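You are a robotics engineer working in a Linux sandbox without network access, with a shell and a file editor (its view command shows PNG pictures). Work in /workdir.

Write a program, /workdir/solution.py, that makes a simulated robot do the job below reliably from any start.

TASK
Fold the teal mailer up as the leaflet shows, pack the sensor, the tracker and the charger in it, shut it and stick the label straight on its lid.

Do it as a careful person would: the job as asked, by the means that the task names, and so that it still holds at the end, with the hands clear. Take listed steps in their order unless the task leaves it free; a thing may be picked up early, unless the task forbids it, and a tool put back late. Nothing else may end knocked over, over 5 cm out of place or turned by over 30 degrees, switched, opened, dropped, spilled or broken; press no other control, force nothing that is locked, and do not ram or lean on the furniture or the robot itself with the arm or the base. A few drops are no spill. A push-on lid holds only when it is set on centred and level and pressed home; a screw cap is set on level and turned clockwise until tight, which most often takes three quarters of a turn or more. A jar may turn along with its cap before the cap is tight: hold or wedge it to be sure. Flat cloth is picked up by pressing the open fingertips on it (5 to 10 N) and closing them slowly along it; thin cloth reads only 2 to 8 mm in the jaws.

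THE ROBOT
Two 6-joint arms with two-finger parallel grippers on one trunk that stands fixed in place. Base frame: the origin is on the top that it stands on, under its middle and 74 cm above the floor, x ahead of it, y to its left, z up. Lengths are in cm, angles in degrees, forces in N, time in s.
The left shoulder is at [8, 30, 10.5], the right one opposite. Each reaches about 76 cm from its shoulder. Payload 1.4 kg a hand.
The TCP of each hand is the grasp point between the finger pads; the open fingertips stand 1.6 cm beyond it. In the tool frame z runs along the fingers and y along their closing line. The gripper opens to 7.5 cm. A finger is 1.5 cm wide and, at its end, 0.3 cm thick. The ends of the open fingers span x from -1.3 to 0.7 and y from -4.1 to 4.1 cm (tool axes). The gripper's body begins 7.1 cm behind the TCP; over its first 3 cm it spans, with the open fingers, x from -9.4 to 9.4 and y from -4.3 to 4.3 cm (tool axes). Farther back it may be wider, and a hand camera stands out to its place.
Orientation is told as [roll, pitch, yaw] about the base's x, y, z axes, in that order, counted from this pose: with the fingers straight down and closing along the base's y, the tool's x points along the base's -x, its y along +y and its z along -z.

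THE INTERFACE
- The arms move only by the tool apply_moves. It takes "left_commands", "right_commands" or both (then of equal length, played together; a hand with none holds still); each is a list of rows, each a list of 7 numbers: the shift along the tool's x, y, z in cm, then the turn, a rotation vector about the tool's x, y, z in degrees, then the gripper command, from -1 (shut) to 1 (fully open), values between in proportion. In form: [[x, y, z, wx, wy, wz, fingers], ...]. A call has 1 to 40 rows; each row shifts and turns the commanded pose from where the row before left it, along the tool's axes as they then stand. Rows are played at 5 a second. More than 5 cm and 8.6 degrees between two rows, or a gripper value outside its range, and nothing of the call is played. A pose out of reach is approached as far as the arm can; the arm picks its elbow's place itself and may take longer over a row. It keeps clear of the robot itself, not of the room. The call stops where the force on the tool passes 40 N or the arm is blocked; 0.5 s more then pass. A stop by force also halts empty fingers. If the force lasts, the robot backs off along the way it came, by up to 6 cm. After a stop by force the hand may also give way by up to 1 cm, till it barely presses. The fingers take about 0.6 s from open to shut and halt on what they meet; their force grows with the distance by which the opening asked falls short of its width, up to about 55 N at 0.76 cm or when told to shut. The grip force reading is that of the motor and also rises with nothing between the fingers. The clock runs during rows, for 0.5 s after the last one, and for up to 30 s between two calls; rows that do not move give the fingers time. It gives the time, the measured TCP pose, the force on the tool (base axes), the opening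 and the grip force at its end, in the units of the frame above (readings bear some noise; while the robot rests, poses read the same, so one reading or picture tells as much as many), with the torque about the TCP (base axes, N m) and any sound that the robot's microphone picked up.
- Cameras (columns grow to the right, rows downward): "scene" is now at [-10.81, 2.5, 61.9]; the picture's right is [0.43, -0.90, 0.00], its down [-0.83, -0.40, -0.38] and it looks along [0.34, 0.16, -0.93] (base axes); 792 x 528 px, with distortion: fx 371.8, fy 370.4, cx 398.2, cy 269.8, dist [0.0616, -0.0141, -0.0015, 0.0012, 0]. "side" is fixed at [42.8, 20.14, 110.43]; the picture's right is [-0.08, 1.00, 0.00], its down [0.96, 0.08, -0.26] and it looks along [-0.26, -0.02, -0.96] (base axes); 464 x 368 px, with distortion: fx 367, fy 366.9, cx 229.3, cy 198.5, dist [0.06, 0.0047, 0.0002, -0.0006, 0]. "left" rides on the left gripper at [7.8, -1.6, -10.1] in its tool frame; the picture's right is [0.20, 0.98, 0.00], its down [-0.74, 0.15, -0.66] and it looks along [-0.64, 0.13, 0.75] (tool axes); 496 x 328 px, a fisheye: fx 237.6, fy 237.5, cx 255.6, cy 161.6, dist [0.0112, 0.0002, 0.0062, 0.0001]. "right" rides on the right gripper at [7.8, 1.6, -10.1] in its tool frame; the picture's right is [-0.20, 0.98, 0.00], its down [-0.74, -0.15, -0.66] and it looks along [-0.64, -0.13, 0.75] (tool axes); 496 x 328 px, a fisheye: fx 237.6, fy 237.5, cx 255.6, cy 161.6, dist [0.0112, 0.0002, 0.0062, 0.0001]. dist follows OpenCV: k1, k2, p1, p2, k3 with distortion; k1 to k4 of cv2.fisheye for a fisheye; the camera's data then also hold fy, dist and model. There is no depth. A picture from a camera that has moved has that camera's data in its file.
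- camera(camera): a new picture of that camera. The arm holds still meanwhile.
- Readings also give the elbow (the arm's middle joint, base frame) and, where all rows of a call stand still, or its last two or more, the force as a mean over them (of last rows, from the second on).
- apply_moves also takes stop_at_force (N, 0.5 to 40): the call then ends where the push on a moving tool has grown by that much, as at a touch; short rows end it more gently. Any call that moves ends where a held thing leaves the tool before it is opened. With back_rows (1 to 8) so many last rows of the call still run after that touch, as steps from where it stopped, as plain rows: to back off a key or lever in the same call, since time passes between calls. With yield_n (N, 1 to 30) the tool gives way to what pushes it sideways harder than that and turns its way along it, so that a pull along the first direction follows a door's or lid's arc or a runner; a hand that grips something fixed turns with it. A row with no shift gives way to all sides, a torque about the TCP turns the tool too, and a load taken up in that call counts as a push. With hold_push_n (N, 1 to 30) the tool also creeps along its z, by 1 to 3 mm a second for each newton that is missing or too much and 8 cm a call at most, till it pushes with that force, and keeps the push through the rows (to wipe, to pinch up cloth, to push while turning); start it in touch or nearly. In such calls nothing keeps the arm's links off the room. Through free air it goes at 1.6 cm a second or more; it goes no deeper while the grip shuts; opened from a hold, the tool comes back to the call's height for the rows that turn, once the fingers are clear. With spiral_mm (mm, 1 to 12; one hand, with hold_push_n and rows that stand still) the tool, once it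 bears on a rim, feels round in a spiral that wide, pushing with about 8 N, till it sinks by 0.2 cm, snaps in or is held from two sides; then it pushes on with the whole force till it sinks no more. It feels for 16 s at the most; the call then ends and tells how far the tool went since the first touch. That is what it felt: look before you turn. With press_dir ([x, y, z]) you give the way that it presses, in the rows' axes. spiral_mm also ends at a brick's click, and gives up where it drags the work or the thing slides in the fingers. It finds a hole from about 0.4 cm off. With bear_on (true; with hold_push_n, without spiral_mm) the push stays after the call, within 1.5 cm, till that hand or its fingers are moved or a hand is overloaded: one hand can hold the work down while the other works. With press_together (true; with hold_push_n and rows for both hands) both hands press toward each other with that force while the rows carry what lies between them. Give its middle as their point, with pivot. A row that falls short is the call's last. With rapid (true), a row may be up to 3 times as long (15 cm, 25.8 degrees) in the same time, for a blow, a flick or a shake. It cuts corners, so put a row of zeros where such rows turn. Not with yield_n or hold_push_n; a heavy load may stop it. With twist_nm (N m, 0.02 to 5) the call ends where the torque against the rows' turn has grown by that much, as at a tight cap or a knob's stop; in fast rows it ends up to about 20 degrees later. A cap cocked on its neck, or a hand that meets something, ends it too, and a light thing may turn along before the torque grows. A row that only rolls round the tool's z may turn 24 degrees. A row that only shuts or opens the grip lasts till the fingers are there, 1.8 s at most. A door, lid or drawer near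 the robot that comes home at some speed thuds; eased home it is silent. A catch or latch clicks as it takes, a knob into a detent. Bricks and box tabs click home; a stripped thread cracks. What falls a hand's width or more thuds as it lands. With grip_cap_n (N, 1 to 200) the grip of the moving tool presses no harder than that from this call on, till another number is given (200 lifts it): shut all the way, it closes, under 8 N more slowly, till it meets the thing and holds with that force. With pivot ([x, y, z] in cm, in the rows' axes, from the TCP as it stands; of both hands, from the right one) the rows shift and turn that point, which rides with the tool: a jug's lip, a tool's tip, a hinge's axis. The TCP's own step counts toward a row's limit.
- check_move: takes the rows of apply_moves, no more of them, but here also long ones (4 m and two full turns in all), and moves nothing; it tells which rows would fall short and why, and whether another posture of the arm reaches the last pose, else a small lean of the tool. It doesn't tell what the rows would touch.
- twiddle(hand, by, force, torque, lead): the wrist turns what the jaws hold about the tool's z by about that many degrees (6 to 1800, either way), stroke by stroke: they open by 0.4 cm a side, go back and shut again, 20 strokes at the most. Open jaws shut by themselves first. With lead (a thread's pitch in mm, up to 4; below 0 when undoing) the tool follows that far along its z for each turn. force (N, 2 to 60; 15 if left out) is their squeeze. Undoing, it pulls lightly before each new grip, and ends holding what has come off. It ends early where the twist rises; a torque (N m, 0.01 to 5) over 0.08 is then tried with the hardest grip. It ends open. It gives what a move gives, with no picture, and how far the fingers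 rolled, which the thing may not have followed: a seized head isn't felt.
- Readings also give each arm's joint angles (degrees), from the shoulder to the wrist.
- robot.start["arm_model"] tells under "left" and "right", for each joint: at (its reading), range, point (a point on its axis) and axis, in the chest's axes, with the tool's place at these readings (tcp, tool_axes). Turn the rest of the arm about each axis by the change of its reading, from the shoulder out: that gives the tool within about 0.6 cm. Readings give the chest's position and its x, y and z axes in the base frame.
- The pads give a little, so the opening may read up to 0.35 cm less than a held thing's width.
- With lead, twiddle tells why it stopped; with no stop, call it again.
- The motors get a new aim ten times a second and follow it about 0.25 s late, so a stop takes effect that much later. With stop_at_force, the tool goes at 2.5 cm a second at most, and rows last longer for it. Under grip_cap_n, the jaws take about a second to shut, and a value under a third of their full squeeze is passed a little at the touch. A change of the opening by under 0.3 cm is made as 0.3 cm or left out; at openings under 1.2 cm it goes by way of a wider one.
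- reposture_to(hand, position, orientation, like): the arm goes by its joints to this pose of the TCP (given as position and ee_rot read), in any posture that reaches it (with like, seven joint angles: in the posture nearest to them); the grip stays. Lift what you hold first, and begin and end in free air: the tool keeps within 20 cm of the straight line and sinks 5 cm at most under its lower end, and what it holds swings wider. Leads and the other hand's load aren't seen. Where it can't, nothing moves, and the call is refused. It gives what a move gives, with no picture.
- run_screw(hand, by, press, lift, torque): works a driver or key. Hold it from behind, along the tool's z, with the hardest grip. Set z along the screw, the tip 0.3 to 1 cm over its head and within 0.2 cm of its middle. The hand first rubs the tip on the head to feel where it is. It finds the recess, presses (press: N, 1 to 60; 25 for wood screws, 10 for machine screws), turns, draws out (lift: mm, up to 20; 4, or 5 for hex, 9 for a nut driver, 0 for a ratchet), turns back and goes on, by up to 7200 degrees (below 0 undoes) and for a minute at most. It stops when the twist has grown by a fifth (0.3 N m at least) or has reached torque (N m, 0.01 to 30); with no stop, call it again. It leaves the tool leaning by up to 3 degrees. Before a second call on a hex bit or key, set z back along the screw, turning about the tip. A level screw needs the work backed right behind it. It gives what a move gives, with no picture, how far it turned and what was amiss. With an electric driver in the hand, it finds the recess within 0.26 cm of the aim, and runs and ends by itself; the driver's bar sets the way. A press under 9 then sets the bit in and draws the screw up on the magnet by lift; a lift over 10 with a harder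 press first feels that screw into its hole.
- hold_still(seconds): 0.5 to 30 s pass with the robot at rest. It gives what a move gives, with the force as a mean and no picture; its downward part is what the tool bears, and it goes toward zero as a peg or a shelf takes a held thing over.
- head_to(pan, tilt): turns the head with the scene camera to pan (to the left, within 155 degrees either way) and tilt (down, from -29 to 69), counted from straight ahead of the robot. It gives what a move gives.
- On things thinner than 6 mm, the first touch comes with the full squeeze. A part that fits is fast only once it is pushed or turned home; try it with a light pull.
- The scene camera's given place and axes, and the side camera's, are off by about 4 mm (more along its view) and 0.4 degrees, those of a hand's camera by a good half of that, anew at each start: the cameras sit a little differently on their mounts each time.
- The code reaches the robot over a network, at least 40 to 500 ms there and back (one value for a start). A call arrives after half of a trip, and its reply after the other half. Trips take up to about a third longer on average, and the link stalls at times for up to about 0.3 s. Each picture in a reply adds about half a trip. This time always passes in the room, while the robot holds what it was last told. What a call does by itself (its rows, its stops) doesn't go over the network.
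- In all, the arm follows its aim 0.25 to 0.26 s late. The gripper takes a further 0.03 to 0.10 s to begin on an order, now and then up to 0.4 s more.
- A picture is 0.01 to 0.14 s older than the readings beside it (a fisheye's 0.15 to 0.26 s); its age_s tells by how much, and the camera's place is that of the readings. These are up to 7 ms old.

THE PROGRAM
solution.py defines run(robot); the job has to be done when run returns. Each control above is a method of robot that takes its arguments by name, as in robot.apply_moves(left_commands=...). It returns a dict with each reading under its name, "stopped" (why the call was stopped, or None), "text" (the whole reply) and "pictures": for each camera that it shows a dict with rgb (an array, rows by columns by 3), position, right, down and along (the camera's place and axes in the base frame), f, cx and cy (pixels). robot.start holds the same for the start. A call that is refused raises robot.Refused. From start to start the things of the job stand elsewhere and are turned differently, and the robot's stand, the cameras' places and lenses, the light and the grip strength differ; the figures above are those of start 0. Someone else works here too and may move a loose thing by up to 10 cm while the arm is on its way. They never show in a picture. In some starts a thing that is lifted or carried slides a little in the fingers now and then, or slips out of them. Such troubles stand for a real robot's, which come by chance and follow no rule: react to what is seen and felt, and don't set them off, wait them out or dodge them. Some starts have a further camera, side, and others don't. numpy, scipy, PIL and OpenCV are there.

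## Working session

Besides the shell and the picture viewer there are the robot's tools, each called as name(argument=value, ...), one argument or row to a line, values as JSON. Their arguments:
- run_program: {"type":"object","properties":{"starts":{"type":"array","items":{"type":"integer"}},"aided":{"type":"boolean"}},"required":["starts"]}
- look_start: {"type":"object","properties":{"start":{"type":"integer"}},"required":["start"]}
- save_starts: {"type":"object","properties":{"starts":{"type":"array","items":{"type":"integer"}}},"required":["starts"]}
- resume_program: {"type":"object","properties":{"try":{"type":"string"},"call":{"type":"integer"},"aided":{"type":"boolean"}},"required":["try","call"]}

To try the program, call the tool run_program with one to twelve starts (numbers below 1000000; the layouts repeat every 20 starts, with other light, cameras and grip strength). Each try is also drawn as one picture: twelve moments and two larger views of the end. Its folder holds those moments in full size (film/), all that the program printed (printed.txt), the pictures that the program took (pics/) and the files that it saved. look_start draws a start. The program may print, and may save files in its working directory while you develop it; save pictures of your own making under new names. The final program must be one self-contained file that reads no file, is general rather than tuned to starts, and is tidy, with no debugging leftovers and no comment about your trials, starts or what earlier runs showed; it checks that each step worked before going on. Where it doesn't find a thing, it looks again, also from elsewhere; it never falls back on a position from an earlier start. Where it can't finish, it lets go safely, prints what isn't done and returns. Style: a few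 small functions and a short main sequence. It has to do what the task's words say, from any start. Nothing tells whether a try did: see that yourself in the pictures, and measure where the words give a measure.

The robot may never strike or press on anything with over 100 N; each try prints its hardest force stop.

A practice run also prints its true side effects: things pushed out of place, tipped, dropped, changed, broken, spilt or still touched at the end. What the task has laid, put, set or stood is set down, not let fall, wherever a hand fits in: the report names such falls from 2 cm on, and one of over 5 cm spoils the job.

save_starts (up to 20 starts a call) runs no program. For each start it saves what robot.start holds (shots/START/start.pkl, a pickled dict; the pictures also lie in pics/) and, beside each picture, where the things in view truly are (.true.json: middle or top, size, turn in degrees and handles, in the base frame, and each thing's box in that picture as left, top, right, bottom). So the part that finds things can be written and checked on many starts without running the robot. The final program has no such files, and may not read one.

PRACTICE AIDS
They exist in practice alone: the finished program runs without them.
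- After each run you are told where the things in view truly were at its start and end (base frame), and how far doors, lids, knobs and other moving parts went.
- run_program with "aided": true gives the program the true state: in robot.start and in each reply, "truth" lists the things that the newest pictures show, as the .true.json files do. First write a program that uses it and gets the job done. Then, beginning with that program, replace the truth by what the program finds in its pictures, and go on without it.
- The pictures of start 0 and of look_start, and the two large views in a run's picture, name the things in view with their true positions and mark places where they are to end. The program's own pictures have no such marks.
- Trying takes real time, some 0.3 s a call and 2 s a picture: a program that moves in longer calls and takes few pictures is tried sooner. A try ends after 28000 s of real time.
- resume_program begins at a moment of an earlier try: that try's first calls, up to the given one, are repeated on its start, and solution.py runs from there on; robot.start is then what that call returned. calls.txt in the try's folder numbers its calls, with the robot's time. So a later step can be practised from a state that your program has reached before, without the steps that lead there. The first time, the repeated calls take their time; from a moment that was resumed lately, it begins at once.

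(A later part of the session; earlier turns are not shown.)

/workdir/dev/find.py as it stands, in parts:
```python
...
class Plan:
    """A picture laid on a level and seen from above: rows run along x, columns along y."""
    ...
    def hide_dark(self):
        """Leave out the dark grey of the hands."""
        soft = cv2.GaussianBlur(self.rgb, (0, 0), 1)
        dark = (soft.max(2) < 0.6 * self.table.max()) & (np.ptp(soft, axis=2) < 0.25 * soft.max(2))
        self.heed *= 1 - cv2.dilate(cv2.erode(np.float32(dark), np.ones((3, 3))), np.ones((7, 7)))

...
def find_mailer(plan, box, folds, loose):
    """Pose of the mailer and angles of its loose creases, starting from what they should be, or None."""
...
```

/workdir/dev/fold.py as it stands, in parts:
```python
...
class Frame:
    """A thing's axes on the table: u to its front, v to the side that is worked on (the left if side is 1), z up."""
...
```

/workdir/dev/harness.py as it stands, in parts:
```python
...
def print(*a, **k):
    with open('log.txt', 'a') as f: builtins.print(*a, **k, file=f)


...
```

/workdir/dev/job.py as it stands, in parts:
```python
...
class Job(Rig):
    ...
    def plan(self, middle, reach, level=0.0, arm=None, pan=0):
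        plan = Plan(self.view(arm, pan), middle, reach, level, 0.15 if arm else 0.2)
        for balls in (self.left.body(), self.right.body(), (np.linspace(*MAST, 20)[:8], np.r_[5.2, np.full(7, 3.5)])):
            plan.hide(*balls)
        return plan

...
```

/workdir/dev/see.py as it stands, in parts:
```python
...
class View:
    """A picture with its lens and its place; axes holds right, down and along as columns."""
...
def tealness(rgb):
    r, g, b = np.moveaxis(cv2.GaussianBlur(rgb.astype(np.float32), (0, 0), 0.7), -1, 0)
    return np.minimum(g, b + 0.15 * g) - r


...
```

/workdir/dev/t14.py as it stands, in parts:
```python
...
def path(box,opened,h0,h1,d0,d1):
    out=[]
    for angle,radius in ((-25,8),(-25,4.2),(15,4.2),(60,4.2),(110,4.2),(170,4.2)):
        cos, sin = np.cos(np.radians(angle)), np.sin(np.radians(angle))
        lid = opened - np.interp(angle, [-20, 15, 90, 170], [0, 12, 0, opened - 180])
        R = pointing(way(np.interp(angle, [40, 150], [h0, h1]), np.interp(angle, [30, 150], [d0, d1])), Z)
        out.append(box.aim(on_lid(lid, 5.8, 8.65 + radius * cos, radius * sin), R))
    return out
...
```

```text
truly, at the start (base frame, cm): teal mailer middle [19.9, 12.6, 0.2], turned 69.0 degrees; sensor middle [22.1, -22.8, 0.9], turned 82.0 degrees; teal mailer inside top [19.5, 12.7, 0.3], turned 69.0 degrees; tracker middle [14.3, -18.1, 0.9], turned 56.0 degrees; charger middle [1.8, -13.3, 0.9], turned 132.0 degrees; label middle [11.5, 49.9, 7.5], turned 62.0 degrees; teal mailer right front ear middle [32.3, 20.7, 0.2], turned to -0.0 degrees (shut 90.0, open 0.0); teal mailer right inner wall middle [27.0, 31.2, 0.2], turned to 0.0 degrees (shut 90.0, open 0.0); teal mailer right wall top middle [25.8, 28.0, 0.2], turned to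 0.0 degrees (shut 90.0, open 0.0); teal mailer right outer wall middle [24.5, 24.7, 0.2], turned to -0.0 degrees (shut 90.0, open 0.0); teal mailer front wall middle [28.1, 9.4, 0.2], turned to 0.0 degrees (shut 90.0, open 0.0); teal mailer right back ear middle [16.1, 26.8, 0.2], turned to 0.0 degrees (shut 90.0, open 0.0); teal mailer back wall middle [11.7, 15.7, 0.2], turned to -0.0 degrees (shut 90.0, open 0.0); teal mailer left front ear middle [23.7, -1.7, 0.2], turned to -0.0 degrees (shut 90.0, open 0.0); teal mailer right lid wing middle [7.5, 29.1, 0.2], turned to 0.0 degrees (shut 90.0, open 0.0); teal mailer left inner wall middle [12.8, -6.1, 0.2], turned to 0.0 degrees (shut 90.0, open 0.0)
truly, at the end (base frame, cm): teal mailer middle [25.9, -5.7, 0.2], turned 36.0 degrees; sensor middle [29.6, -1.9, 1.2], turned 127.0 degrees; teal mailer inside top [25.7, -5.3, 0.3], turned 36.0 degrees; tracker middle [25.1, -5.2, 1.2], turned 126.0 degrees; charger middle [21.1, -8.7, 1.2], turned 125.0 degrees; label middle [27.0, -4.1, 6.4], turned -144.0 degrees; teal mailer left front ear middle [20.1, -13.9, 3.2], turned to 89.5 degrees (shut 90.0, open 0.0); teal mailer front wall middle [29.3, -10.2, 3.3], turned to 89.5 degrees (shut 90.0, open 0.0); teal mailer tuck flap middle [29.1, -10.0, 3.2], turned to 88.1 degrees (shut 90.0, open 0.0); teal mailer left wall top middle [18.2, -11.3, 6.5], turned to 88.3 degrees (shut 90.0, open 0.0); teal mailer left lid wing middle [18.8, -10.7, 3.9], turned to 89.1 degrees (shut 90.0, open 0.0); teal mailer left outer wall middle [18.0, -11.5, 3.3], turned to 89.6 degrees (shut 90.0, open 0.0); teal mailer left inner wall middle [18.6, -11.1, 3.4], turned to 91.1 degrees (shut 90.0, open 0.0); teal mailer lid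 middle [25.9, -5.6, 6.2], turned to 91.5 degrees (shut 90.0, open 0.0); teal mailer left back ear middle [16.4, -8.8, 3.1], turned to 89.5 degrees (shut 90.0, open 0.0); label feeder middle [7.9, 51.8, 3.8], turned 62.0 degrees
truly, parts that move: teal mailer right front ear turns from 90 (shut) to 0 (open) degrees: -0 at the start, -73.8 to 155.5 on the way, 89.5 at the end; teal mailer right inner wall turns from 90 (shut) to 0 (open) degrees: 0 at the start, 0 to 98.7 on the way, 93.8 at the end; teal mailer right wall top turns from 90 (shut) to 0 (open) degrees: 0 at the start, 0 to 98.8 on the way, 85.5 at the end; teal mailer right outer wall turns from 90 (shut) to 0 (open) degrees: -0 at the start, -0.4 to 90.5 on the way, 89.6 at the end; teal mailer front wall turns from 90 (shut) to 0 (open) degrees: 0 at the start, 0 to 159.7 on the way, 89.5 at the end; teal mailer right back ear turns from 90 (shut) to 0 (open) degrees: 0 at the start, -77.2 to 157.1 on the way, 89.5 at the end; teal mailer back wall turns from 90 (shut) to 0 (open) degrees: -0 at the start, -0.4 to 160.7 on the way, 90.9 at the end; teal mailer left front ear turns from 90 (shut) to 0 (open) degrees: -0 at the start, -73.8 to 156.3 on the way, 89.5 at the end
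Starting this step again: the sensor is not in the fingers.
The mailer is folded, packed, shut and labelled.

start 143: the program ran to its end; ended at 32 s after 22 calls; force stops 0; side effects: none; picture: runs/069_start143/film.png
truly, at the start (base frame, cm): teal mailer middle [23.0, 18.9, 0.2], turned 84.0 degrees; sensor middle [24.0, -12.9, 0.9], turned 67.0 degrees; teal mailer inside top [22.6, 19.0, 0.3], turned 84.0 degrees; tracker middle [11.5, -12.6, 0.9], turned 77.0 degrees; charger middle [2.4, -13.5, 0.9], turned 102.0 degrees; label middle [4.3, 49.1, 7.5], turned 64.0 degrees; teal mailer right front ear middle [32.9, 30.0, 0.2], turned to -0.0 degrees (shut 90.0, open 0.0); teal mailer front wall middle [31.7, 18.0, 0.2], turned to 0.0 degrees (shut 90.0, open 0.0); teal mailer right outer wall middle [24.4, 31.8, 0.2], turned to -0.0 degrees (shut 90.0, open 0.0); teal mailer right wall top middle [24.7, 35.3, 0.2], turned to 0.0 degrees (shut 90.0, open 0.0); teal mailer right inner wall middle [25.1, 38.7, 0.2], turned to 0.0 degrees (shut 90.0, open 0.0); teal mailer right back ear middle [15.6, 31.7, 0.2], turned to 0.0 degrees (shut 90.0, open 0.0); teal mailer left front ear middle [30.4, 6.1, 0.2], turned to -0.0 degrees (shut 90.0, open 0.0); teal mailer back wall middle [14.3, 19.8, 0.2], turned to -0.0 degrees (shut 90.0, open 0.0); teal mailer left outer wall middle [21.7, 6.0, 0.2], turned to -0.0 degrees (shut 90.0, open 0.0); teal mailer left wall top middle [21.3, 2.5, 0.2], turned to 0.0 degrees (shut 90.0, open 0.0)
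truly, at the end (base frame, cm): teal mailer middle [23.0, 18.9, 0.2], turned 84.0 degrees; sensor middle [24.0, -12.9, 0.9], turned 67.0 degrees; teal mailer inside top [22.6, 19.0, 0.3], turned 84.0 degrees; tracker middle [11.5, -12.6, 0.9], turned 77.0 degrees; charger middle [2.4, -13.5, 0.9], turned 102.0 degrees; label middle [4.3, 49.1, 7.5], turned 64.0 degrees; teal mailer right front ear middle [32.9, 30.0, 0.2], turned to -0.0 degrees (shut 90.0, open 0.0); teal mailer right wall top middle [24.7, 35.3, 0.2], turned to 0.0 degrees (shut 90.0, open 0.0); teal mailer right outer wall middle [24.4, 31.8, 0.2], turned to -0.0 degrees (shut 90.0, open 0.0); teal mailer right inner wall middle [25.1, 38.7, 0.2], turned to 0.0 degrees (shut 90.0, open 0.0); teal mailer front wall middle [31.7, 18.0, 0.2], turned to 0.0 degrees (shut 90.0, open 0.0); teal mailer right back ear middle [15.6, 31.7, 0.2], turned to 0.0 degrees (shut 90.0, open 0.0); teal mailer back wall middle [14.3, 19.8, 0.2], turned to -0.0 degrees (shut 90.0, open 0.0); teal mailer right lid wing middle [6.8, 31.7, 0.2], turned to 0.0 degrees (shut 90.0, open 0.0); teal mailer left front ear middle [30.4, 6.1, 0.2], turned to -0.0 degrees (shut 90.0, open 0.0); teal mailer lid middle [5.7, 20.7, 0.2], turned to -0.0 degrees (shut 90.0, open 0.0)
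truly, parts that move: teal mailer right front ear turns from 90 (shut) to 0 (open) degrees: -0 at the start, -0 to -0 on the way, -0 at the end; teal mailer front wall turns from 90 (shut) to 0 (open) degrees: 0 at the start, 0 to 0 on the way, 0 at the end; teal mailer right outer wall turns from 90 (shut) to 0 (open) degrees: -0 at the start, -0 to -0 on the way, -0 at the end; teal mailer right wall top turns from 90 (shut) to 0 (open) degrees: 0 at the start, 0 to 0 on the way, 0 at the end; teal mailer right inner wall turns from 90 (shut) to 0 (open) degrees: 0 at the start, 0 to 0 on the way, 0 at the end; teal mailer right back ear turns from 90 (shut) to 0 (open) degrees: 0 at the start, 0 to 0 on the way, 0 at the end; teal mailer left front ear turns from 90 (shut) to 0 (open) degrees: -0 at the start, -0 to -0 on the way, -0 at the end; teal mailer back wall turns from 90 (shut) to 0 (open) degrees: -0 at the start, -0 to -0 on the way, -0 at the end
Stopped: the mailer is not to be seen. Not done: finding the mailer; making room; raising the front and back walls; turning the ears in; locking the side walls; creasing the lid's flaps; packing the sensor, the tracker and the charger; shutting the lid; sticking the label on.

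start 144: the program ran to its end; ended at 1109 s after 481 calls; force stops 0; side effects: none; picture: runs/069_start144/film.png
truly, at the start (base frame, cm): teal mailer middle [22.8, 17.2, 0.2], turned 83.0 degrees; sensor middle [26.7, -13.6, 0.9], turned 115.0 degrees; teal mailer inside top [22.4, 17.3, 0.3], turned 83.0 degrees; tracker middle [13.5, -13.5, 0.9], turned 80.0 degrees; charger middle [4.4, -9.0, 0.9], turned 90.0 degrees; label middle [-1.4, 56.8, 7.5], turned 100.0 degrees; teal mailer right front ear middle [32.9, 28.0, 0.2], turned to -0.0 degrees (shut 90.0, open 0.0); teal mailer right outer wall middle [24.4, 30.1, 0.2], turned to -0.0 degrees (shut 90.0, open 0.0); teal mailer front wall middle [31.5, 16.1, 0.2], turned to 0.0 degrees (shut 90.0, open 0.0); teal mailer right wall top middle [24.8, 33.6, 0.2], turned to 0.0 degrees (shut 90.0, open 0.0); teal mailer right inner wall middle [25.3, 37.0, 0.2], turned to 0.0 degrees (shut 90.0, open 0.0); teal mailer right back ear middle [15.7, 30.2, 0.2], turned to 0.0 degrees (shut 90.0, open 0.0); teal mailer left front ear middle [29.9, 4.2, 0.2], turned to -0.0 degrees (shut 90.0, open 0.0); teal mailer back wall middle [14.0, 18.3, 0.2], turned to -0.0 degrees (shut 90.0, open 0.0); teal mailer left outer wall middle [21.1, 4.3, 0.2], turned to -0.0 degrees (shut 90.0, open 0.0); teal mailer right lid wing middle [6.8, 30.4, 0.2], turned to 0.0 degrees (shut 90.0, open 0.0)
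truly, at the end (base frame, cm): teal mailer middle [25.5, -5.8, 0.2], turned 35.0 degrees; sensor middle [29.7, -2.1, 1.2], turned 126.0 degrees; teal mailer inside top [25.3, -5.5, 0.3], turned 35.0 degrees; tracker middle [25.5, -5.2, 1.2], turned 126.0 degrees; charger middle [20.9, -8.2, 1.2], turned 127.0 degrees; label middle [26.4, -4.8, 6.4], turned -145.0 degrees; teal mailer front wall middle [28.8, -10.5, 3.3], turned to 89.4 degrees (shut 90.0, open 0.0); teal mailer left front ear middle [19.5, -13.9, 3.2], turned to 89.5 degrees (shut 90.0, open 0.0); teal mailer tuck flap middle [28.6, -10.3, 3.2], turned to 88.1 degrees (shut 90.0, open 0.0); teal mailer left wall top middle [17.7, -11.3, 6.5], turned to 87.4 degrees (shut 90.0, open 0.0); teal mailer left lid wing middle [18.3, -10.7, 3.9], turned to 90.0 degrees (shut 90.0, open 0.0); teal mailer left inner wall middle [18.0, -11.0, 3.4], turned to 91.9 degrees (shut 90.0, open 0.0); teal mailer left outer wall middle [17.4, -11.4, 3.3], turned to 89.6 degrees (shut 90.0, open 0.0); teal mailer lid middle [25.5, -5.8, 6.2], turned to 91.5 degrees (shut 90.0, open 0.0); teal mailer left back ear middle [16.0, -8.7, 3.1], turned to 89.5 degrees (shut 90.0, open 0.0); teal mailer right front ear middle [35.2, -3.0, 3.2], turned to 89.5 degrees (shut 90.0, open 0.0)
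truly, parts that move: teal mailer right front ear turns from 90 (shut) to 0 (open) degrees: -0 at the start, -74.5 to 156.5 on the way, 89.5 at the end; teal mailer right outer wall turns from 90 (shut) to 0 (open) degrees: -0 at the start, -0.5 to 90.5 on the way, 89.6 at the end; teal mailer front wall turns from 90 (shut) to 0 (open) degrees: 0 at the start, -0.1 to 159.9 on the way, 89.4 at the end; teal mailer right wall top turns from 90 (shut) to 0 (open) degrees: 0 at the start, 0 to 98.6 on the way, 88.1 at the end; teal mailer right inner wall turns from 90 (shut) to 0 (open) degrees: 0 at the start, 0 to 95.1 on the way, 91.2 at the end; teal mailer right back ear turns from 90 (shut) to 0 (open) degrees: 0 at the start, -75.9 to 157.6 on the way, 89.5 at the end; teal mailer left front ear turns from 90 (shut) to 0 (open) degrees: -0 at the start, -74.5 to 157.3 on the way, 89.5 at the end; teal mailer back wall turns from 90 (shut) to 0 (open) degrees: -0 at the start, -0 to 160.3 on the way, 90.9 at the end
Starting this step again: the sensor is not in the fingers.
The mailer is folded, packed, shut and labelled.

start 145: the program ran to its end; ended at 1278 s after 477 calls; force stops 1, the hardest at 40 N; side effects: none; picture: runs/069_start145/film.png
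truly, at the start (base frame, cm): teal mailer middle [20.9, 21.1, 0.2], turned 89.0 degrees; sensor middle [22.9, -8.3, 0.9], turned 99.0 degrees; teal mailer inside top [20.5, 21.1, 0.3], turned 89.0 degrees; tracker middle [13.7, -9.1, 0.9], turned 117.0 degrees; charger middle [3.3, -13.0, 0.9], turned 123.0 degrees; label middle [5.5, 50.1, 7.5], turned 108.0 degrees; teal mailer right front ear middle [29.7, 33.0, 0.2], turned to -0.0 degrees (shut 90.0, open 0.0); teal mailer front wall middle [29.6, 21.0, 0.2], turned to 0.0 degrees (shut 90.0, open 0.0); teal mailer right outer wall middle [21.0, 34.1, 0.2], turned to -0.0 degrees (shut 90.0, open 0.0); teal mailer right wall top middle [21.1, 37.6, 0.2], turned to 0.0 degrees (shut 90.0, open 0.0); teal mailer right inner wall middle [21.1, 41.1, 0.2], turned to 0.0 degrees (shut 90.0, open 0.0); teal mailer left front ear middle [29.4, 9.1, 0.2], turned to -0.0 degrees (shut 90.0, open 0.0); teal mailer right back ear middle [12.3, 33.2, 0.2], turned to 0.0 degrees (shut 90.0, open 0.0); teal mailer left outer wall middle [20.7, 8.1, 0.2], turned to -0.0 degrees (shut 90.0, open 0.0); teal mailer back wall middle [12.1, 21.2, 0.2], turned to -0.0 degrees (shut 90.0, open 0.0); teal mailer left wall top middle [20.7, 4.7, 0.2], turned to 0.0 degrees (shut 90.0, open 0.0)
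truly, at the end (base frame, cm): teal mailer middle [25.6, -5.4, 0.2], turned 35.0 degrees; sensor middle [29.5, -1.7, 1.2], turned -56.0 degrees; teal mailer inside top [25.4, -5.1, 0.3], turned 35.0 degrees; tracker middle [24.9, -4.7, 1.2], turned 124.0 degrees; charger middle [20.3, -7.3, 1.2], turned 124.0 degrees; label middle [26.5, -4.4, 6.4], turned -148.0 degrees; teal mailer front wall middle [28.8, -10.1, 3.3], turned to 89.4 degrees (shut 90.0, open 0.0); teal mailer left front ear middle [19.6, -13.4, 3.2], turned to 89.5 degrees (shut 90.0, open 0.0); teal mailer tuck flap middle [28.7, -9.8, 3.2], turned to 88.1 degrees (shut 90.0, open 0.0); teal mailer left wall top middle [17.8, -10.8, 6.5], turned to 89.7 degrees (shut 90.0, open 0.0); teal mailer left lid wing middle [18.4, -10.3, 3.9], turned to 89.8 degrees (shut 90.0, open 0.0); teal mailer left outer wall middle [17.5, -11.0, 3.3], turned to 89.6 degrees (shut 90.0, open 0.0); teal mailer left inner wall middle [18.1, -10.6, 3.4], turned to 89.7 degrees (shut 90.0, open 0.0); teal mailer lid middle [25.6, -5.4, 6.2], turned to 91.5 degrees (shut 90.0, open 0.0); teal mailer left back ear middle [16.0, -8.3, 3.1], turned to 89.5 degrees (shut 90.0, open 0.0); teal mailer right front ear middle [35.2, -2.6, 3.2], turned to 89.5 degrees (shut 90.0, open 0.0)
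truly, parts that move: teal mailer right front ear turns from 90 (shut) to 0 (open) degrees: -0 at the start, -76.2 to 155.6 on the way, 89.5 at the end; teal mailer front wall turns from 90 (shut) to 0 (open) degrees: 0 at the start, -3.7 to 160.4 on the way, 89.4 at the end; teal mailer right outer wall turns from 90 (shut) to 0 (open) degrees: -0 at the start, -0.4 to 90.5 on the way, 89.6 at the end; teal mailer right wall top turns from 90 (shut) to 0 (open) degrees: 0 at the start, -0.1 to 98.4 on the way, 82.2 at the end; teal mailer right inner wall turns from 90 (shut) to 0 (open) degrees: 0 at the start, -0.1 to 111.6 on the way, 97.1 at the end; teal mailer left front ear turns from 90 (shut) to 0 (open) degrees: -0 at the start, -76.2 to 156.8 on the way, 89.5 at the end; teal mailer right back ear turns from 90 (shut) to 0 (open) degrees: 0 at the start, -76.1 to 157.3 on the way, 89.5 at the end; teal mailer left outer wall turns from 90 (shut) to 0 (open) degrees: -0 at the start, -0.1 to 90.5 on the way, 89.6 at the end
The mailer is folded, packed, shut and labelled.

start 146: the program ran to its end; ended at 1125 s after 484 calls; force stops 0; side effects: none; picture: runs/069_start146/film.png
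truly, at the start (base frame, cm): teal mailer middle [23.1, 20.3, 0.2], turned 111.0 degrees; sensor middle [22.5, -16.7, 0.9], turned 109.0 degrees; teal mailer inside top [22.7, 20.2, 0.3], turned 111.0 degrees; tracker middle [13.1, -9.2, 0.9], turned 58.0 degrees; charger middle [4.2, -13.1, 0.9], turned 77.0 degrees; label middle [13.8, 54.4, 7.5], turned 126.0 degrees; teal mailer front wall middle [31.2, 23.6, 0.2], turned to 0.0 degrees (shut 90.0, open 0.0); teal mailer right front ear middle [26.7, 34.7, 0.2], turned to -0.0 degrees (shut 90.0, open 0.0); teal mailer left front ear middle [35.5, 12.4, 0.2], turned to -0.0 degrees (shut 90.0, open 0.0); teal mailer right outer wall middle [18.3, 32.4, 0.2], turned to -0.0 degrees (shut 90.0, open 0.0); teal mailer right wall top middle [17.0, 35.7, 0.2], turned to 0.0 degrees (shut 90.0, open 0.0); teal mailer left outer wall middle [27.8, 8.2, 0.2], turned to -0.0 degrees (shut 90.0, open 0.0); teal mailer right inner wall middle [15.8, 38.9, 0.2], turned to 0.0 degrees (shut 90.0, open 0.0); teal mailer left wall top middle [29.1, 5.0, 0.2], turned to 0.0 degrees (shut 90.0, open 0.0); teal mailer back wall middle [14.9, 17.1, 0.2], turned to -0.0 degrees (shut 90.0, open 0.0); teal mailer left inner wall middle [30.3, 1.8, 0.2], turned to 0.0 degrees (shut 90.0, open 0.0)
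truly, at the end (base frame, cm): teal mailer middle [25.6, -5.6, 0.2], turned 35.0 degrees; sensor middle [29.9, -1.8, 1.2], turned 127.0 degrees; teal mailer inside top [25.4, -5.3, 0.3], turned 35.0 degrees; tracker middle [25.0, -4.9, 1.2], turned 125.0 degrees; charger middle [20.5, -7.8, 1.2], turned 125.0 degrees; label middle [27.2, -4.6, 6.4], turned -144.0 degrees; teal mailer left front ear middle [19.7, -13.7, 3.2], turned to 89.5 degrees (shut 90.0, open 0.0); teal mailer front wall middle [28.9, -10.2, 3.3], turned to 89.5 degrees (shut 90.0, open 0.0); teal mailer tuck flap middle [28.7, -10.0, 3.2], turned to 88.1 degrees (shut 90.0, open 0.0); teal mailer left wall top middle [17.9, -11.1, 6.5], turned to 87.4 degrees (shut 90.0, open 0.0); teal mailer left lid wing middle [18.5, -10.5, 3.9], turned to 90.7 degrees (shut 90.0, open 0.0); teal mailer left outer wall middle [17.6, -11.3, 3.3], turned to 89.6 degrees (shut 90.0, open 0.0); teal mailer left inner wall middle [18.2, -10.9, 3.4], turned to 92.0 degrees (shut 90.0, open 0.0); teal mailer lid middle [25.6, -5.6, 6.2], turned to 91.5 degrees (shut 90.0, open 0.0); label feeder middle [10.5, 52.1, 3.8], turned 126.0 degrees; teal mailer left back ear middle [16.1, -8.6, 3.1], turned to 89.5 degrees (shut 90.0, open 0.0)
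truly, parts that move: teal mailer front wall turns from 90 (shut) to 0 (open) degrees: 0 at the start, 0 to 159.6 on the way, 89.5 at the end; teal mailer right front ear turns from 90 (shut) to 0 (open) degrees: -0 at the start, -73.7 to 156.7 on the way, 89.5 at the end; teal mailer left front ear turns from 90 (shut) to 0 (open) degrees: -0 at the start, -73.7 to 156.7 on the way, 89.5 at the end; teal mailer right outer wall turns from 90 (shut) to 0 (open) degrees: -0 at the start, -0.4 to 90.5 on the way, 89.6 at the end; teal mailer right wall top turns from 90 (shut) to 0 (open) degrees: 0 at the start, 0 to 98.2 on the way, 85.8 at the end; teal mailer left outer wall turns from 90 (shut) to 0 (open) degrees: -0 at the start, -0.1 to 90.5 on the way, 89.6 at the end; teal mailer right inner wall turns from 90 (shut) to 0 (open) degrees: 0 at the start, 0 to 97 on the way, 93.5 at the end; teal mailer left wall top turns from 90 (shut) to 0 (open) degrees: 0 at the start, 0 to 99 on the way, 87.4 at the end
The mailer is folded, packed, shut and labelled.

start 147: the program ran to its end; ended at 1172 s after 507 calls; force stops 0; side effects: none; picture: runs/069_start147/film.png
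truly, at the start (base frame, cm): teal mailer middle [17.1, 16.6, 0.2], turned 87.0 degrees; sensor middle [26.5, -7.6, 0.9], turned 92.0 degrees; teal mailer inside top [16.7, 16.6, 0.3], turned 87.0 degrees; tracker middle [15.0, -15.1, 0.9], turned 79.0 degrees; charger middle [0.7, -12.3, 0.9], turned 131.0 degrees; label middle [10.2, 59.8, 7.5], turned 126.0 degrees; teal mailer right front ear middle [26.5, 28.0, 0.2], turned to -0.0 degrees (shut 90.0, open 0.0); teal mailer front wall middle [25.9, 16.0, 0.2], turned to 0.0 degrees (shut 90.0, open 0.0); teal mailer right outer wall middle [17.9, 29.5, 0.2], turned to -0.0 degrees (shut 90.0, open 0.0); teal mailer right wall top middle [18.1, 33.0, 0.2], turned to 0.0 degrees (shut 90.0, open 0.0); teal mailer right inner wall middle [18.3, 36.4, 0.2], turned to 0.0 degrees (shut 90.0, open 0.0); teal mailer left front ear middle [25.1, 4.1, 0.2], turned to -0.0 degrees (shut 90.0, open 0.0); teal mailer right back ear middle [9.2, 29.0, 0.2], turned to 0.0 degrees (shut 90.0, open 0.0); teal mailer back wall middle [8.3, 17.1, 0.2], turned to -0.0 degrees (shut 90.0, open 0.0); teal mailer left outer wall middle [16.4, 3.6, 0.2], turned to -0.0 degrees (shut 90.0, open 0.0); teal mailer left inner wall middle [16.0, -3.3, 0.2], turned to 0.0 degrees (shut 90.0, open 0.0)
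truly, at the end (base frame, cm): teal mailer middle [25.7, -5.5, 0.2], turned 35.0 degrees; sensor middle [29.8, -1.8, 1.2], turned 126.0 degrees; teal mailer inside top [25.5, -5.2, 0.3], turned 35.0 degrees; tracker middle [25.3, -5.1, 1.2], turned 126.0 degrees; charger middle [20.7, -7.8, 1.2], turned 124.0 degrees; label middle [26.0, -4.3, 6.4], turned -147.0 degrees; teal mailer left front ear middle [19.8, -13.6, 3.2], turned to 89.5 degrees (shut 90.0, open 0.0); teal mailer front wall middle [29.0, -10.2, 3.3], turned to 89.4 degrees (shut 90.0, open 0.0); teal mailer tuck flap middle [28.8, -9.9, 3.2], turned to 88.1 degrees (shut 90.0, open 0.0); teal mailer left wall top middle [17.9, -11.0, 6.5], turned to 88.8 degrees (shut 90.0, open 0.0); teal mailer left lid wing middle [18.5, -10.5, 3.9], turned to 90.0 degrees (shut 90.0, open 0.0); teal mailer left outer wall middle [17.7, -11.2, 3.3], turned to 89.6 degrees (shut 90.0, open 0.0); teal mailer left inner wall middle [18.2, -10.8, 3.4], turned to 90.6 degrees (shut 90.0, open 0.0); teal mailer lid middle [25.7, -5.5, 6.2], turned to 91.5 degrees (shut 90.0, open 0.0); teal mailer left back ear middle [16.2, -8.5, 3.1], turned to 89.5 degrees (shut 90.0, open 0.0); teal mailer right back ear middle [31.7, 2.5, 3.1], turned to 89.5 degrees (shut 90.0, open 0.0)
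truly, parts that move: teal mailer right front ear turns from 90 (shut) to 0 (open) degrees: -0 at the start, -28.6 to 156.5 on the way, 89.5 at the end; teal mailer front wall turns from 90 (shut) to 0 (open) degrees: 0 at the start, -0.1 to 147.2 on the way, 89.4 at the end; teal mailer right outer wall turns from 90 (shut) to 0 (open) degrees: -0 at the start, -0.4 to 90.5 on the way, 89.6 at the end; teal mailer right wall top turns from 90 (shut) to 0 (open) degrees: 0 at the start, 0 to 98.8 on the way, 86.1 at the end; teal mailer right inner wall turns from 90 (shut) to 0 (open) degrees: 0 at the start, 0 to 97.7 on the way, 93.2 at the end; teal mailer left front ear turns from 90 (shut) to 0 (open) degrees: -0 at the start, -28.6 to 155.9 on the way, 89.5 at the end; teal mailer right back ear turns from 90 (shut) to 0 (open) degrees: 0 at the start, -76.6 to 157.1 on the way, 89.5 at the end; teal mailer back wall turns from 90 (shut) to 0 (open) degrees: -0 at the start, -0.1 to 160.5 on the way, 90.9 at the end
The mailer is folded, packed, shut and labelled.
```

```bash
cd /workdir; cat runs/069_start143/calls.txt; ls runs/069_start143/pics | grep png; cat dev/see.py; python3 - <<'E'
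import cv2,glob,numpy as np
fs=sorted(glob.glob('/workdir/runs/069_start143/pics/*scene.png'))
ims=[cv2.imread(f) for f in fs]; print(fs)
ims=[cv2.resize(i,(660,440)) for i in ims]
while len(ims)%2: ims.append(ims[0]*0)
cv2.imwrite('/tmp/v.png',np.vstack([np.hstack(ims[k:k+2]) for k in range(0,len(ims),2)]))
E
```

```text
1 1.6 s head_to
2 1.6 s camera
3 5.5 s apply_moves
4 5.6 s camera
5 9.4 s apply_moves
6 9.5 s camera
7 9.7 s camera
8 11.5 s apply_moves
9 11.6 s camera
10 11.8 s camera
11 14.0 s apply_moves
12 14.1 s camera
13 14.3 s camera
14 17.1 s apply_moves
15 17.2 s camera
16 17.4 s camera
17 22.6 s apply_moves
18 26.5 s camera
19 28.9 s head_to
20 29.0 s camera
21 31.4 s head_to
22 31.4 s camera
000_left.png
000_right.png
000_scene.png
000_side.png
002_scene.png
004_scene.png
006_left.png
007_right.png
010_left.png
011_right.png
013_left.png
014_right.png
017_left.png
018_right.png
021_scene.png
023_scene.png
025_scene.png
from core import *

HALF_OUTLINE = [(11.93, 0), (11.93, 9.48), (11.75, 9.6), (11.7, 12.2), (10.25, 14.6), (5.65, 14.6), (5.65, 16.12),
                (5.35, 16.3), (5.05, 23.0), (-5.05, 23.0), (-5.35, 16.3), (-5.65, 16.12), (-5.65, 14.6),
                (-10.25, 14.6), (-11.7, 12.2), (-11.75, 9.6), (-11.95, 8.9), (-12.3, 9.6), (-13.0, 11.0),
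                (-14.6, 12.6), (-16.9, 14.1), (-20.4, 14.1), (-22.2, 8.8), (-23.0, 8.65), (-23.0, 8.3),
                (-26.6, 8.3), (-27.6, 8.0), (-28.35, 7.3), (-28.65, 6.3), (-28.65, 0)]


class View:
    """A picture with its lens and its place; axes holds right, down and along as columns."""

    def __init__(self, picture):
        self.rgb = picture["rgb"]
        self.place = np.array(picture["position"], float)
        self.axes = np.array([picture["right"], picture["down"], picture["along"]], float).T
        self.K = np.array([[picture["f"], 0, picture["cx"]], [0, picture["fy"], picture["cy"]], [0, 0, 1]])
        self.dist, self.fisheye = np.array(picture["dist"], float), picture["model"] == "fisheye"

    def project(self, points):
        x, y, z = np.moveaxis((np.asarray(points, float) - self.place) @ self.axes, -1, 0)
        k = self.dist
        if self.fisheye:
            r = np.hypot(x, y) + 1e-9
            t = np.minimum(np.arctan2(r, z), 1.7)
            scale = t * (1 + k[0] * t ** 2 + k[1] * t ** 4 + k[2] * t ** 6 + k[3] * t ** 8) / r
            u, v = x * scale, y * scale
        else:
            x, y = x / np.maximum(z, 1e-3), y / np.maximum(z, 1e-3)
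            r = np.minimum(x * x + y * y, 2.5)
            scale = 1 + k[0] * r + k[1] * r ** 2 + k[4] * r ** 3
            u = x * scale + 2 * k[2] * x * y + k[3] * (r + 2 * x * x)
            v = y * scale + k[2] * (r + 2 * y * y) + 2 * k[3] * x * y
        return np.stack([self.K[0, 0] * u + self.K[0, 2], self.K[1, 1] * v + self.K[1, 2]], -1)

    def rays(self, pixels):
        """Directions in the camera's own axes."""
        undo = cv2.fisheye.undistortPoints if self.fisheye else cv2.undistortPoints
        flat = undo(np.asarray(pixels, float).reshape(-1, 1, 2), self.K, self.dist).reshape(-1, 2)
        rays = np.c_[flat, np.ones(len(flat))]
        return rays / np.linalg.norm(rays, axis=1, keepdims=True)

    def plan(self, xs, ys, z):
        """The picture as seen from above on the level z, with x down the rows."""
        grid = np.stack([*np.meshgrid(xs, ys, indexing="ij"), np.full((len(xs), len(ys)), z)], -1)
        at = self.project(grid).astype(np.float32)
        return cv2.remap(self.rgb, at[..., 0], at[..., 1], cv2.INTER_CUBIC)


def tealness(rgb):
    r, g, b = np.moveaxis(cv2.GaussianBlur(rgb.astype(np.float32), (0, 0), 0.7), -1, 0)
    return np.minimum(g, b + 0.15 * g) - r


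def card_border(view):
    """Pixels where the teal card ends against something that is not the dark robot."""
    teal, level = tealness(view.rgb), view.rgb.max(2).astype(np.float32)
    sure = cv2.morphologyEx(((teal > 0.25 * level) & (teal > 14)).astype(np.uint8), cv2.MORPH_OPEN, np.ones((3, 3)))
    _, labels, stats, _ = cv2.connectedComponentsWithStats(sure)
    big = np.isin(labels, 1 + np.nonzero(stats[1:, 4] > 0.2 * stats[1:, 4].max(initial=1))[0]).astype(np.uint8)
    contours = cv2.findContours(big, cv2.RETR_EXTERNAL, cv2.CHAIN_APPROX_NONE)[0]
    pixels = np.vstack([np.zeros((0, 2))] + [c[::3, 0] for c in contours])
    slope = np.gradient(cv2.GaussianBlur(big.astype(np.float32), (0, 0), 2))
    out = -np.stack([map_coordinates(s, pixels.T[::-1], order=1) for s in slope[::-1]], -1)
    out /= np.linalg.norm(out, axis=1, keepdims=True) + 1e-9
    offsets = np.arange(-4, 6.01, 0.5)
    line = (pixels[:, None] + offsets[:, None] * out[:, None]).T[::-1]
    profile, light = (map_coordinates(image, line, order=1, cval=np.nan).T for image in (teal, level))
    inner, outer = profile[:, :2].mean(1), profile[:, -3:].mean(1)
    share = np.clip((profile - outer[:, None]) / (inner - outer + 1e-9)[:, None], 0, 1)
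    good = (outer < 0.3 * inner) & (light[:, -3:].mean(1) > 0.55 * light[:, :2].mean(1))
    return (pixels + out * (offsets[0] - 0.25 + 0.5 * share.sum(1))[:, None])[good]


def outline_field():
    """Signed distance to the flat blank's outline, 20 cells a centimetre, from u = -40 and v = 0."""
    inside = np.zeros((1300, 700), np.uint8)
    corners = (np.array(HALF_OUTLINE)[:, ::-1] + [0, 40]) * 20
    cv2.fillPoly(inside, [np.round(corners * 16).astype(np.int32)], 1, shift=4)
    out, within = (cv2.distanceTransform(mask, cv2.DIST_L2, 0) for mask in (1 - inside, inside))
    return cv2.GaussianBlur((out - within + inside - 0.5).astype(float) / 20, (0, 0), 1)


OUTLINE = outline_field()


def off_outline(place, axes, rays, pose):
    """By what angle each ray misses the outline of the flat blank that lies at pose (x, y, yaw)."""
    rays = rays @ axes.T
    reach = (0.25 - place[2]) / np.minimum(rays[:, 2], -0.05)
    u, v, _ = ((place + rays * reach[:, None] - [pose[0], pose[1], 0]) @ turn(Z, pose[2])).T
    miss = map_coordinates(OUTLINE, [(u + 40) * 20, np.abs(v) * 20], order=1, mode="nearest")
    return miss / reach * np.sqrt(np.maximum(-rays[:, 2], 0.05))


def find_flat(view):
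    """Pose of the flat blank by search over the table."""
    rays = view.rays(card_border(view))
    down = rays @ view.axes.T
    spots = view.place + down * (-view.place[2] / down[:, 2:])
    rays = rays[spots[:, 0] > -12]
    if len(rays) < 60:
        return None
    middle = np.median(spots[spots[:, 0] > -12], 0)
    fits = [least_squares(lambda pose: off_outline(view.place, view.axes, rays, pose) * 60,
                          [*(middle + turn(Z, yaw) @ [4, 0, 0])[:2], yaw], loss="cauchy", f_scale=0.7, x_scale=[1, 1, 3])
            for yaw in range(-75, 76, 15)]
    best = min(fits, key=lambda fit: fit.cost)
    return best.x if np.mean(np.abs(best.fun) < 0.5) > 0.5 else None


def robust_fit(misses, first, spread, widths, trust=0.2):
    """Gauss-Newton steps that heed only misses of about each width, and keep near the first guess."""
    x = np.array(first, float)
    for width in widths:
        miss = misses(x)
        slopes = np.stack([(misses(x + step) - miss) * 500 for step in np.diag(spread) / 500], 1)
        weights = trust / min(width, 2 * widths[-1]) ** 2 / (1 + (miss / width) ** 2) ** 2
        normal = slopes.T @ (slopes * weights[:, None]) + np.eye(len(x))
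        x -= spread * np.linalg.solve(normal, slopes.T @ (weights * miss) + (x - first) / spread)
    return x


def shifted(place, axes, error):
    return place + axes @ error[:3], axes @ spin(np.radians(error[3:]))


def adjust(arm, errors):
    """Take on an arm's errors: joint zeros, camera mount and what is left of its base's shift."""
    arm.zero, arm.mount = np.radians(errors[:6]), errors[6:12]
    (p0, R0, _), (p, R, _) = arm.forward(arm.home), arm.forward(arm.home + arm.zero)
    arm.base = errors[12:] + (p0 - R0 @ TIP) - (p - R @ TIP)


def hand_camera(arm, view, q):
    """Where a hand's camera truly was when the joints read q."""
    (p0, R0, _), (p, R, _) = arm.forward(q), arm.forward(q + arm.zero + arm.sag(q))
    return shifted(p + arm.base + R @ R0.T @ (view.place - p0), R @ R0.T @ view.axes, arm.mount)


def calibrate(arms, scene, shots, pose):
    """Fit the errors of both arms and of the scene camera to pictures of the flat blank."""
    rays = [view.rays(card_border(view)) for view in [scene] + [view for _, view, _ in shots]]
    spread = np.r_[[9.0] * 3, [0.35] * 6, ([0.3] * 3 + [3.0] * 3 + [0.2] * 6 + [0.2] * 3) * 2]

    def misses(x):
        for arm, errors in zip(arms, x[9:].reshape(2, -1)):
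            adjust(arm, errors)
        cameras = [shifted(scene.place, scene.axes, x[3:9])] + [hand_camera(*shot) for shot in shots]
        return np.concatenate([off_outline(*camera, r, x[:3]) for camera, r in zip(cameras, rays)])

    x = robust_fit(misses, np.r_[pose, np.zeros(36)], spread, np.geomspace(0.07, 0.003, 24))
    return x, misses(x)


def find_edge(view):
    """How far ahead the grey table ends above the brown floor."""
    xs = np.arange(28, 41, 0.05)
    plan = view.plan(xs, np.arange(-30, 22, 0.4), 0)
    r, _, b = np.moveaxis(cv2.GaussianBlur(plan.astype(np.float32), (1, 0), 0, sigmaY=3), -1, 0)
    fall = -np.gradient(b, axis=0) * (tealness(plan).max(0) < 14) * (r[-30:].mean(0) > 1.3 * b[-30:].mean(0))
    return float(np.median(xs[fall.argmax(0)][fall.max(0) > 0.6 * fall.max()]))
['/workdir/runs/069_start143/pics/000_scene.png', '/workdir/runs/069_start143/pics/002_scene.png', '/workdir/runs/069_start143/pics/004_scene.png', '/workdir/runs/069_start143/pics/021_scene.png', '/workdir/runs/069_start143/pics/023_scene.png', '/workdir/runs/069_start143/pics/025_scene.png']
```

View /tmp/v.png

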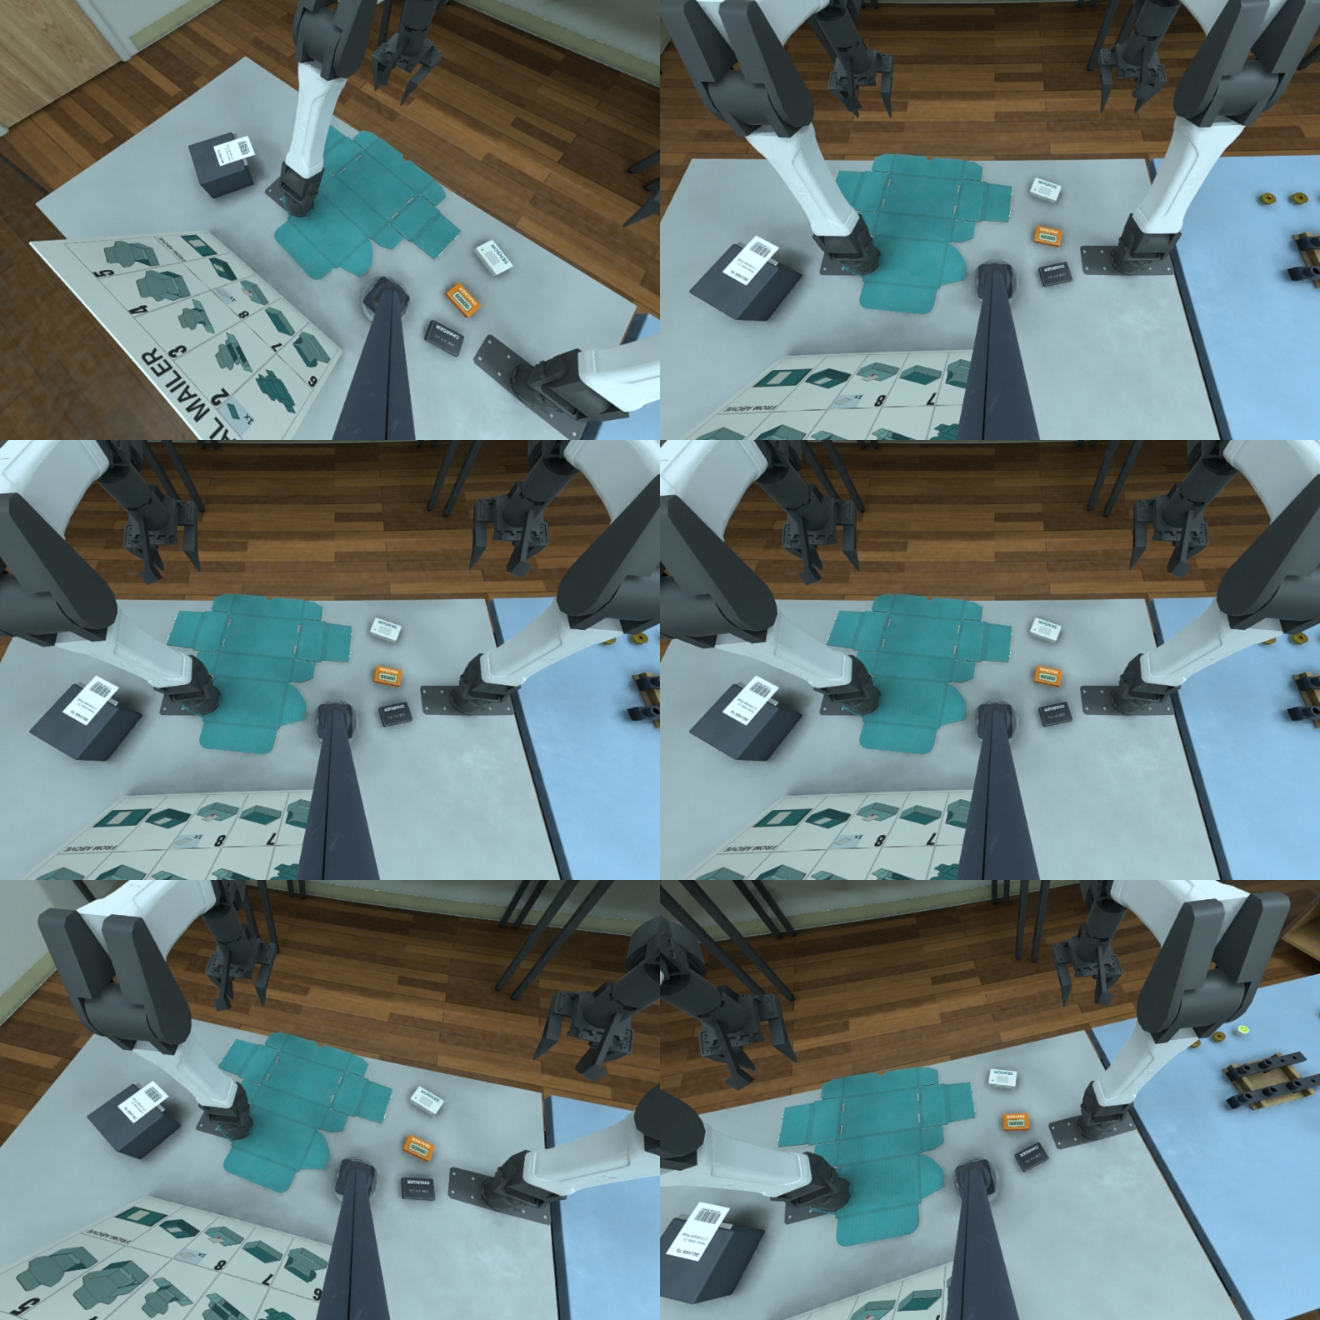

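```bash
cd /workdir/dev; ./build.sh; cp ../solution.py /tmp/soldev.py; cp old/final069.py ../solution.py; cat > /tmp/cast.py <<'E'
import sys,glob,json,importlib.util,os,re
import numpy as np, cv2
spec=importlib.util.spec_from_file_location('sol','/tmp/soldev.py'); S=importlib.util.module_from_spec(spec); spec.loader.exec_module(S)
def load(f):
    j=json.load(open(f[:-4]+'.json')); j['rgb']=cv2.imread(f)[...,::-1].copy(); return S.View(j)
if __name__=='__main__':
    seen={}
    for d in sorted(glob.glob('/workdir/runs/*_start*')):
        n=int(d.split('start')[-1]); f=d+'/pics/002_scene.png'
        if os.path.exists(f) and os.path.exists(d+'/pics/000_left.png'): seen[n]=d
    rows=[]
    for n,d in seen.items():
        v=load(d+'/pics/002_scene.png')
        p=v.plan(np.arange(-10,0,0.5),np.arange(-30,-20,0.5),0).reshape(-1,3).astype(float); t=np.median(p,0)
        pl=S.Plan(v,(22,18),36)
        teal=S.tealness(pl.rgb)/(cv2.GaussianBlur(pl.rgb.max(2),(0,0),0.7)+10); m=np.median(teal[teal>0.25])
        tt=(min(t[1],t[2]+0.15*t[1])-t[0])/(t.max()+10)
        rows.append((tt/m,n,t,pl.table,m,tt))
    rows.sort(key=lambda r:-r[0])
    for r in rows[:14]+rows[-6:]: print(round(r[0],3),r[1],r[2],r[3],round(r[4],2),round(r[5],3))
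    print(len(rows))
    v=load('/workdir/runs/069_start143/pics/021_scene.png'); pl=S.Plan(v,(23,18.9),36); pl.hide_dark()
    print(S.find_mailer(pl,S.Frame(23,18.9,-6),{},[]),pl.dbg[0],pl.table)
    cv2.imwrite('/tmp/v.png',cv2.resize(np.hstack([pl.rgb[...,::-1],np.dstack([pl.heed*60,pl.dbg[1]*255,pl.dbg[2]*255])]).clip(0,255).astype(np.uint8),None,fx=1.6,fy=1.6))
E
python3 /tmp/cast.py; grep -n 'tealness\|teal_share\|\.table\b\|\.rgb' core.py see.py fold.py find.py job.py steps.py lid.py pack.py label.py | cut -c1-170
```

```text
1860 solution.py
0.264 143 [162. 190. 196.] [169. 190. 190.] 0.51 0.136
0.138 126 [155. 167. 169.] [147. 157. 157.] 0.48 0.067
0.129 9 [200. 214. 215.] [192. 204. 205.] 0.48 0.062
0.109 78 [185. 196. 190.] [180. 189. 182.] 0.49 0.053
0.107 104 [156. 165. 170.] [148. 158. 161.] 0.47 0.05
0.106 128 [193. 204. 200.] [179. 188. 183.] 0.49 0.051
0.106 106 [156. 165. 163.] [148. 157. 155.] 0.49 0.051
0.093 121 [161. 169. 162.] [149. 155. 146.] 0.48 0.045
0.087 27 [153. 160. 159.] [150. 157. 154.] 0.47 0.041
0.086 14 [154. 161. 157.] [151. 157. 152.] 0.48 0.041
0.083 22 [159. 166. 161.] [158. 165. 160.] 0.48 0.04
0.079 67 [170. 177. 169.] [158. 163. 156.] 0.48 0.037
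0.079 4 [170. 177. 173.] [160. 166. 162.] 0.48 0.037
0.079 19 [147. 153. 153.] [139. 144. 143.] 0.47 0.037
-0.116 79 [190. 180. 171.] [178. 169. 160.] 0.43 -0.05
-0.118 75 [168. 159. 152.] [161. 152. 146.] 0.43 -0.051
-0.121 124 [164. 155. 138.] [139. 152. 155.] 0.43 -0.052
-0.137 54 [198. 186. 167.] [255. 255. 240.] 0.42 -0.058
-0.269 55 [179. 159. 140.] [156. 158. 159.] 0.39 -0.106
-0.419 99 [202. 170. 153.] [174. 167. 172.] 0.36 -0.151
114
None [57.8, 57.8, 57.8, 57.8] [165. 187. 186.]
see.py:14:        self.rgb = picture["rgb"]
see.py:47:        return cv2.remap(self.rgb, at[..., 0], at[..., 1], cv2.INTER_CUBIC)
see.py:50:def tealness(rgb):
see.py:57:    teal, level = tealness(view.rgb), view.rgb.max(2).astype(np.float32)
see.py:161:    fall = -np.gradient(b, axis=0) * (tealness(plan).max(0) < 14) * (r[-30:].mean(0) > 1.3 * b[-30:].mean(0))
find.py:11:        self.rgb = view.plan(middle[0] + offsets, middle[1] + offsets, level).astype(np.float32)
find.py:12:        self.heed = cv2.erode(np.float32(self.rgb.max(2) > 0), np.ones((5, 5)))
find.py:13:        grey = view.rgb[np.ptp(view.rgb, axis=2) < 0.12 * view.rgb.max(2)]
find.py:14:        self.table = np.median(grey[grey.max(1) > 0.75 * np.percentile(grey.max(1), 80)], 0)
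find.py:30:        soft = cv2.GaussianBlur(self.rgb, (0, 0), 1)
find.py:31:        dark = (soft.max(2) < 0.6 * self.table.max()) & (np.ptp(soft, axis=2) < 0.25 * soft.max(2))
find.py:84:def teal_share(rgb):
find.py:85:    teal = tealness(rgb) / (cv2.GaussianBlur(rgb.max(2), (0, 0), 0.7) + 10)
find.py:91:    seen, steps = teal_share(plan.rgb), np.r_[0.2, 0.2, 1, np.full(len(loose), 3)]
find.py:131:    rgb = plan.rgb / plan.table
```

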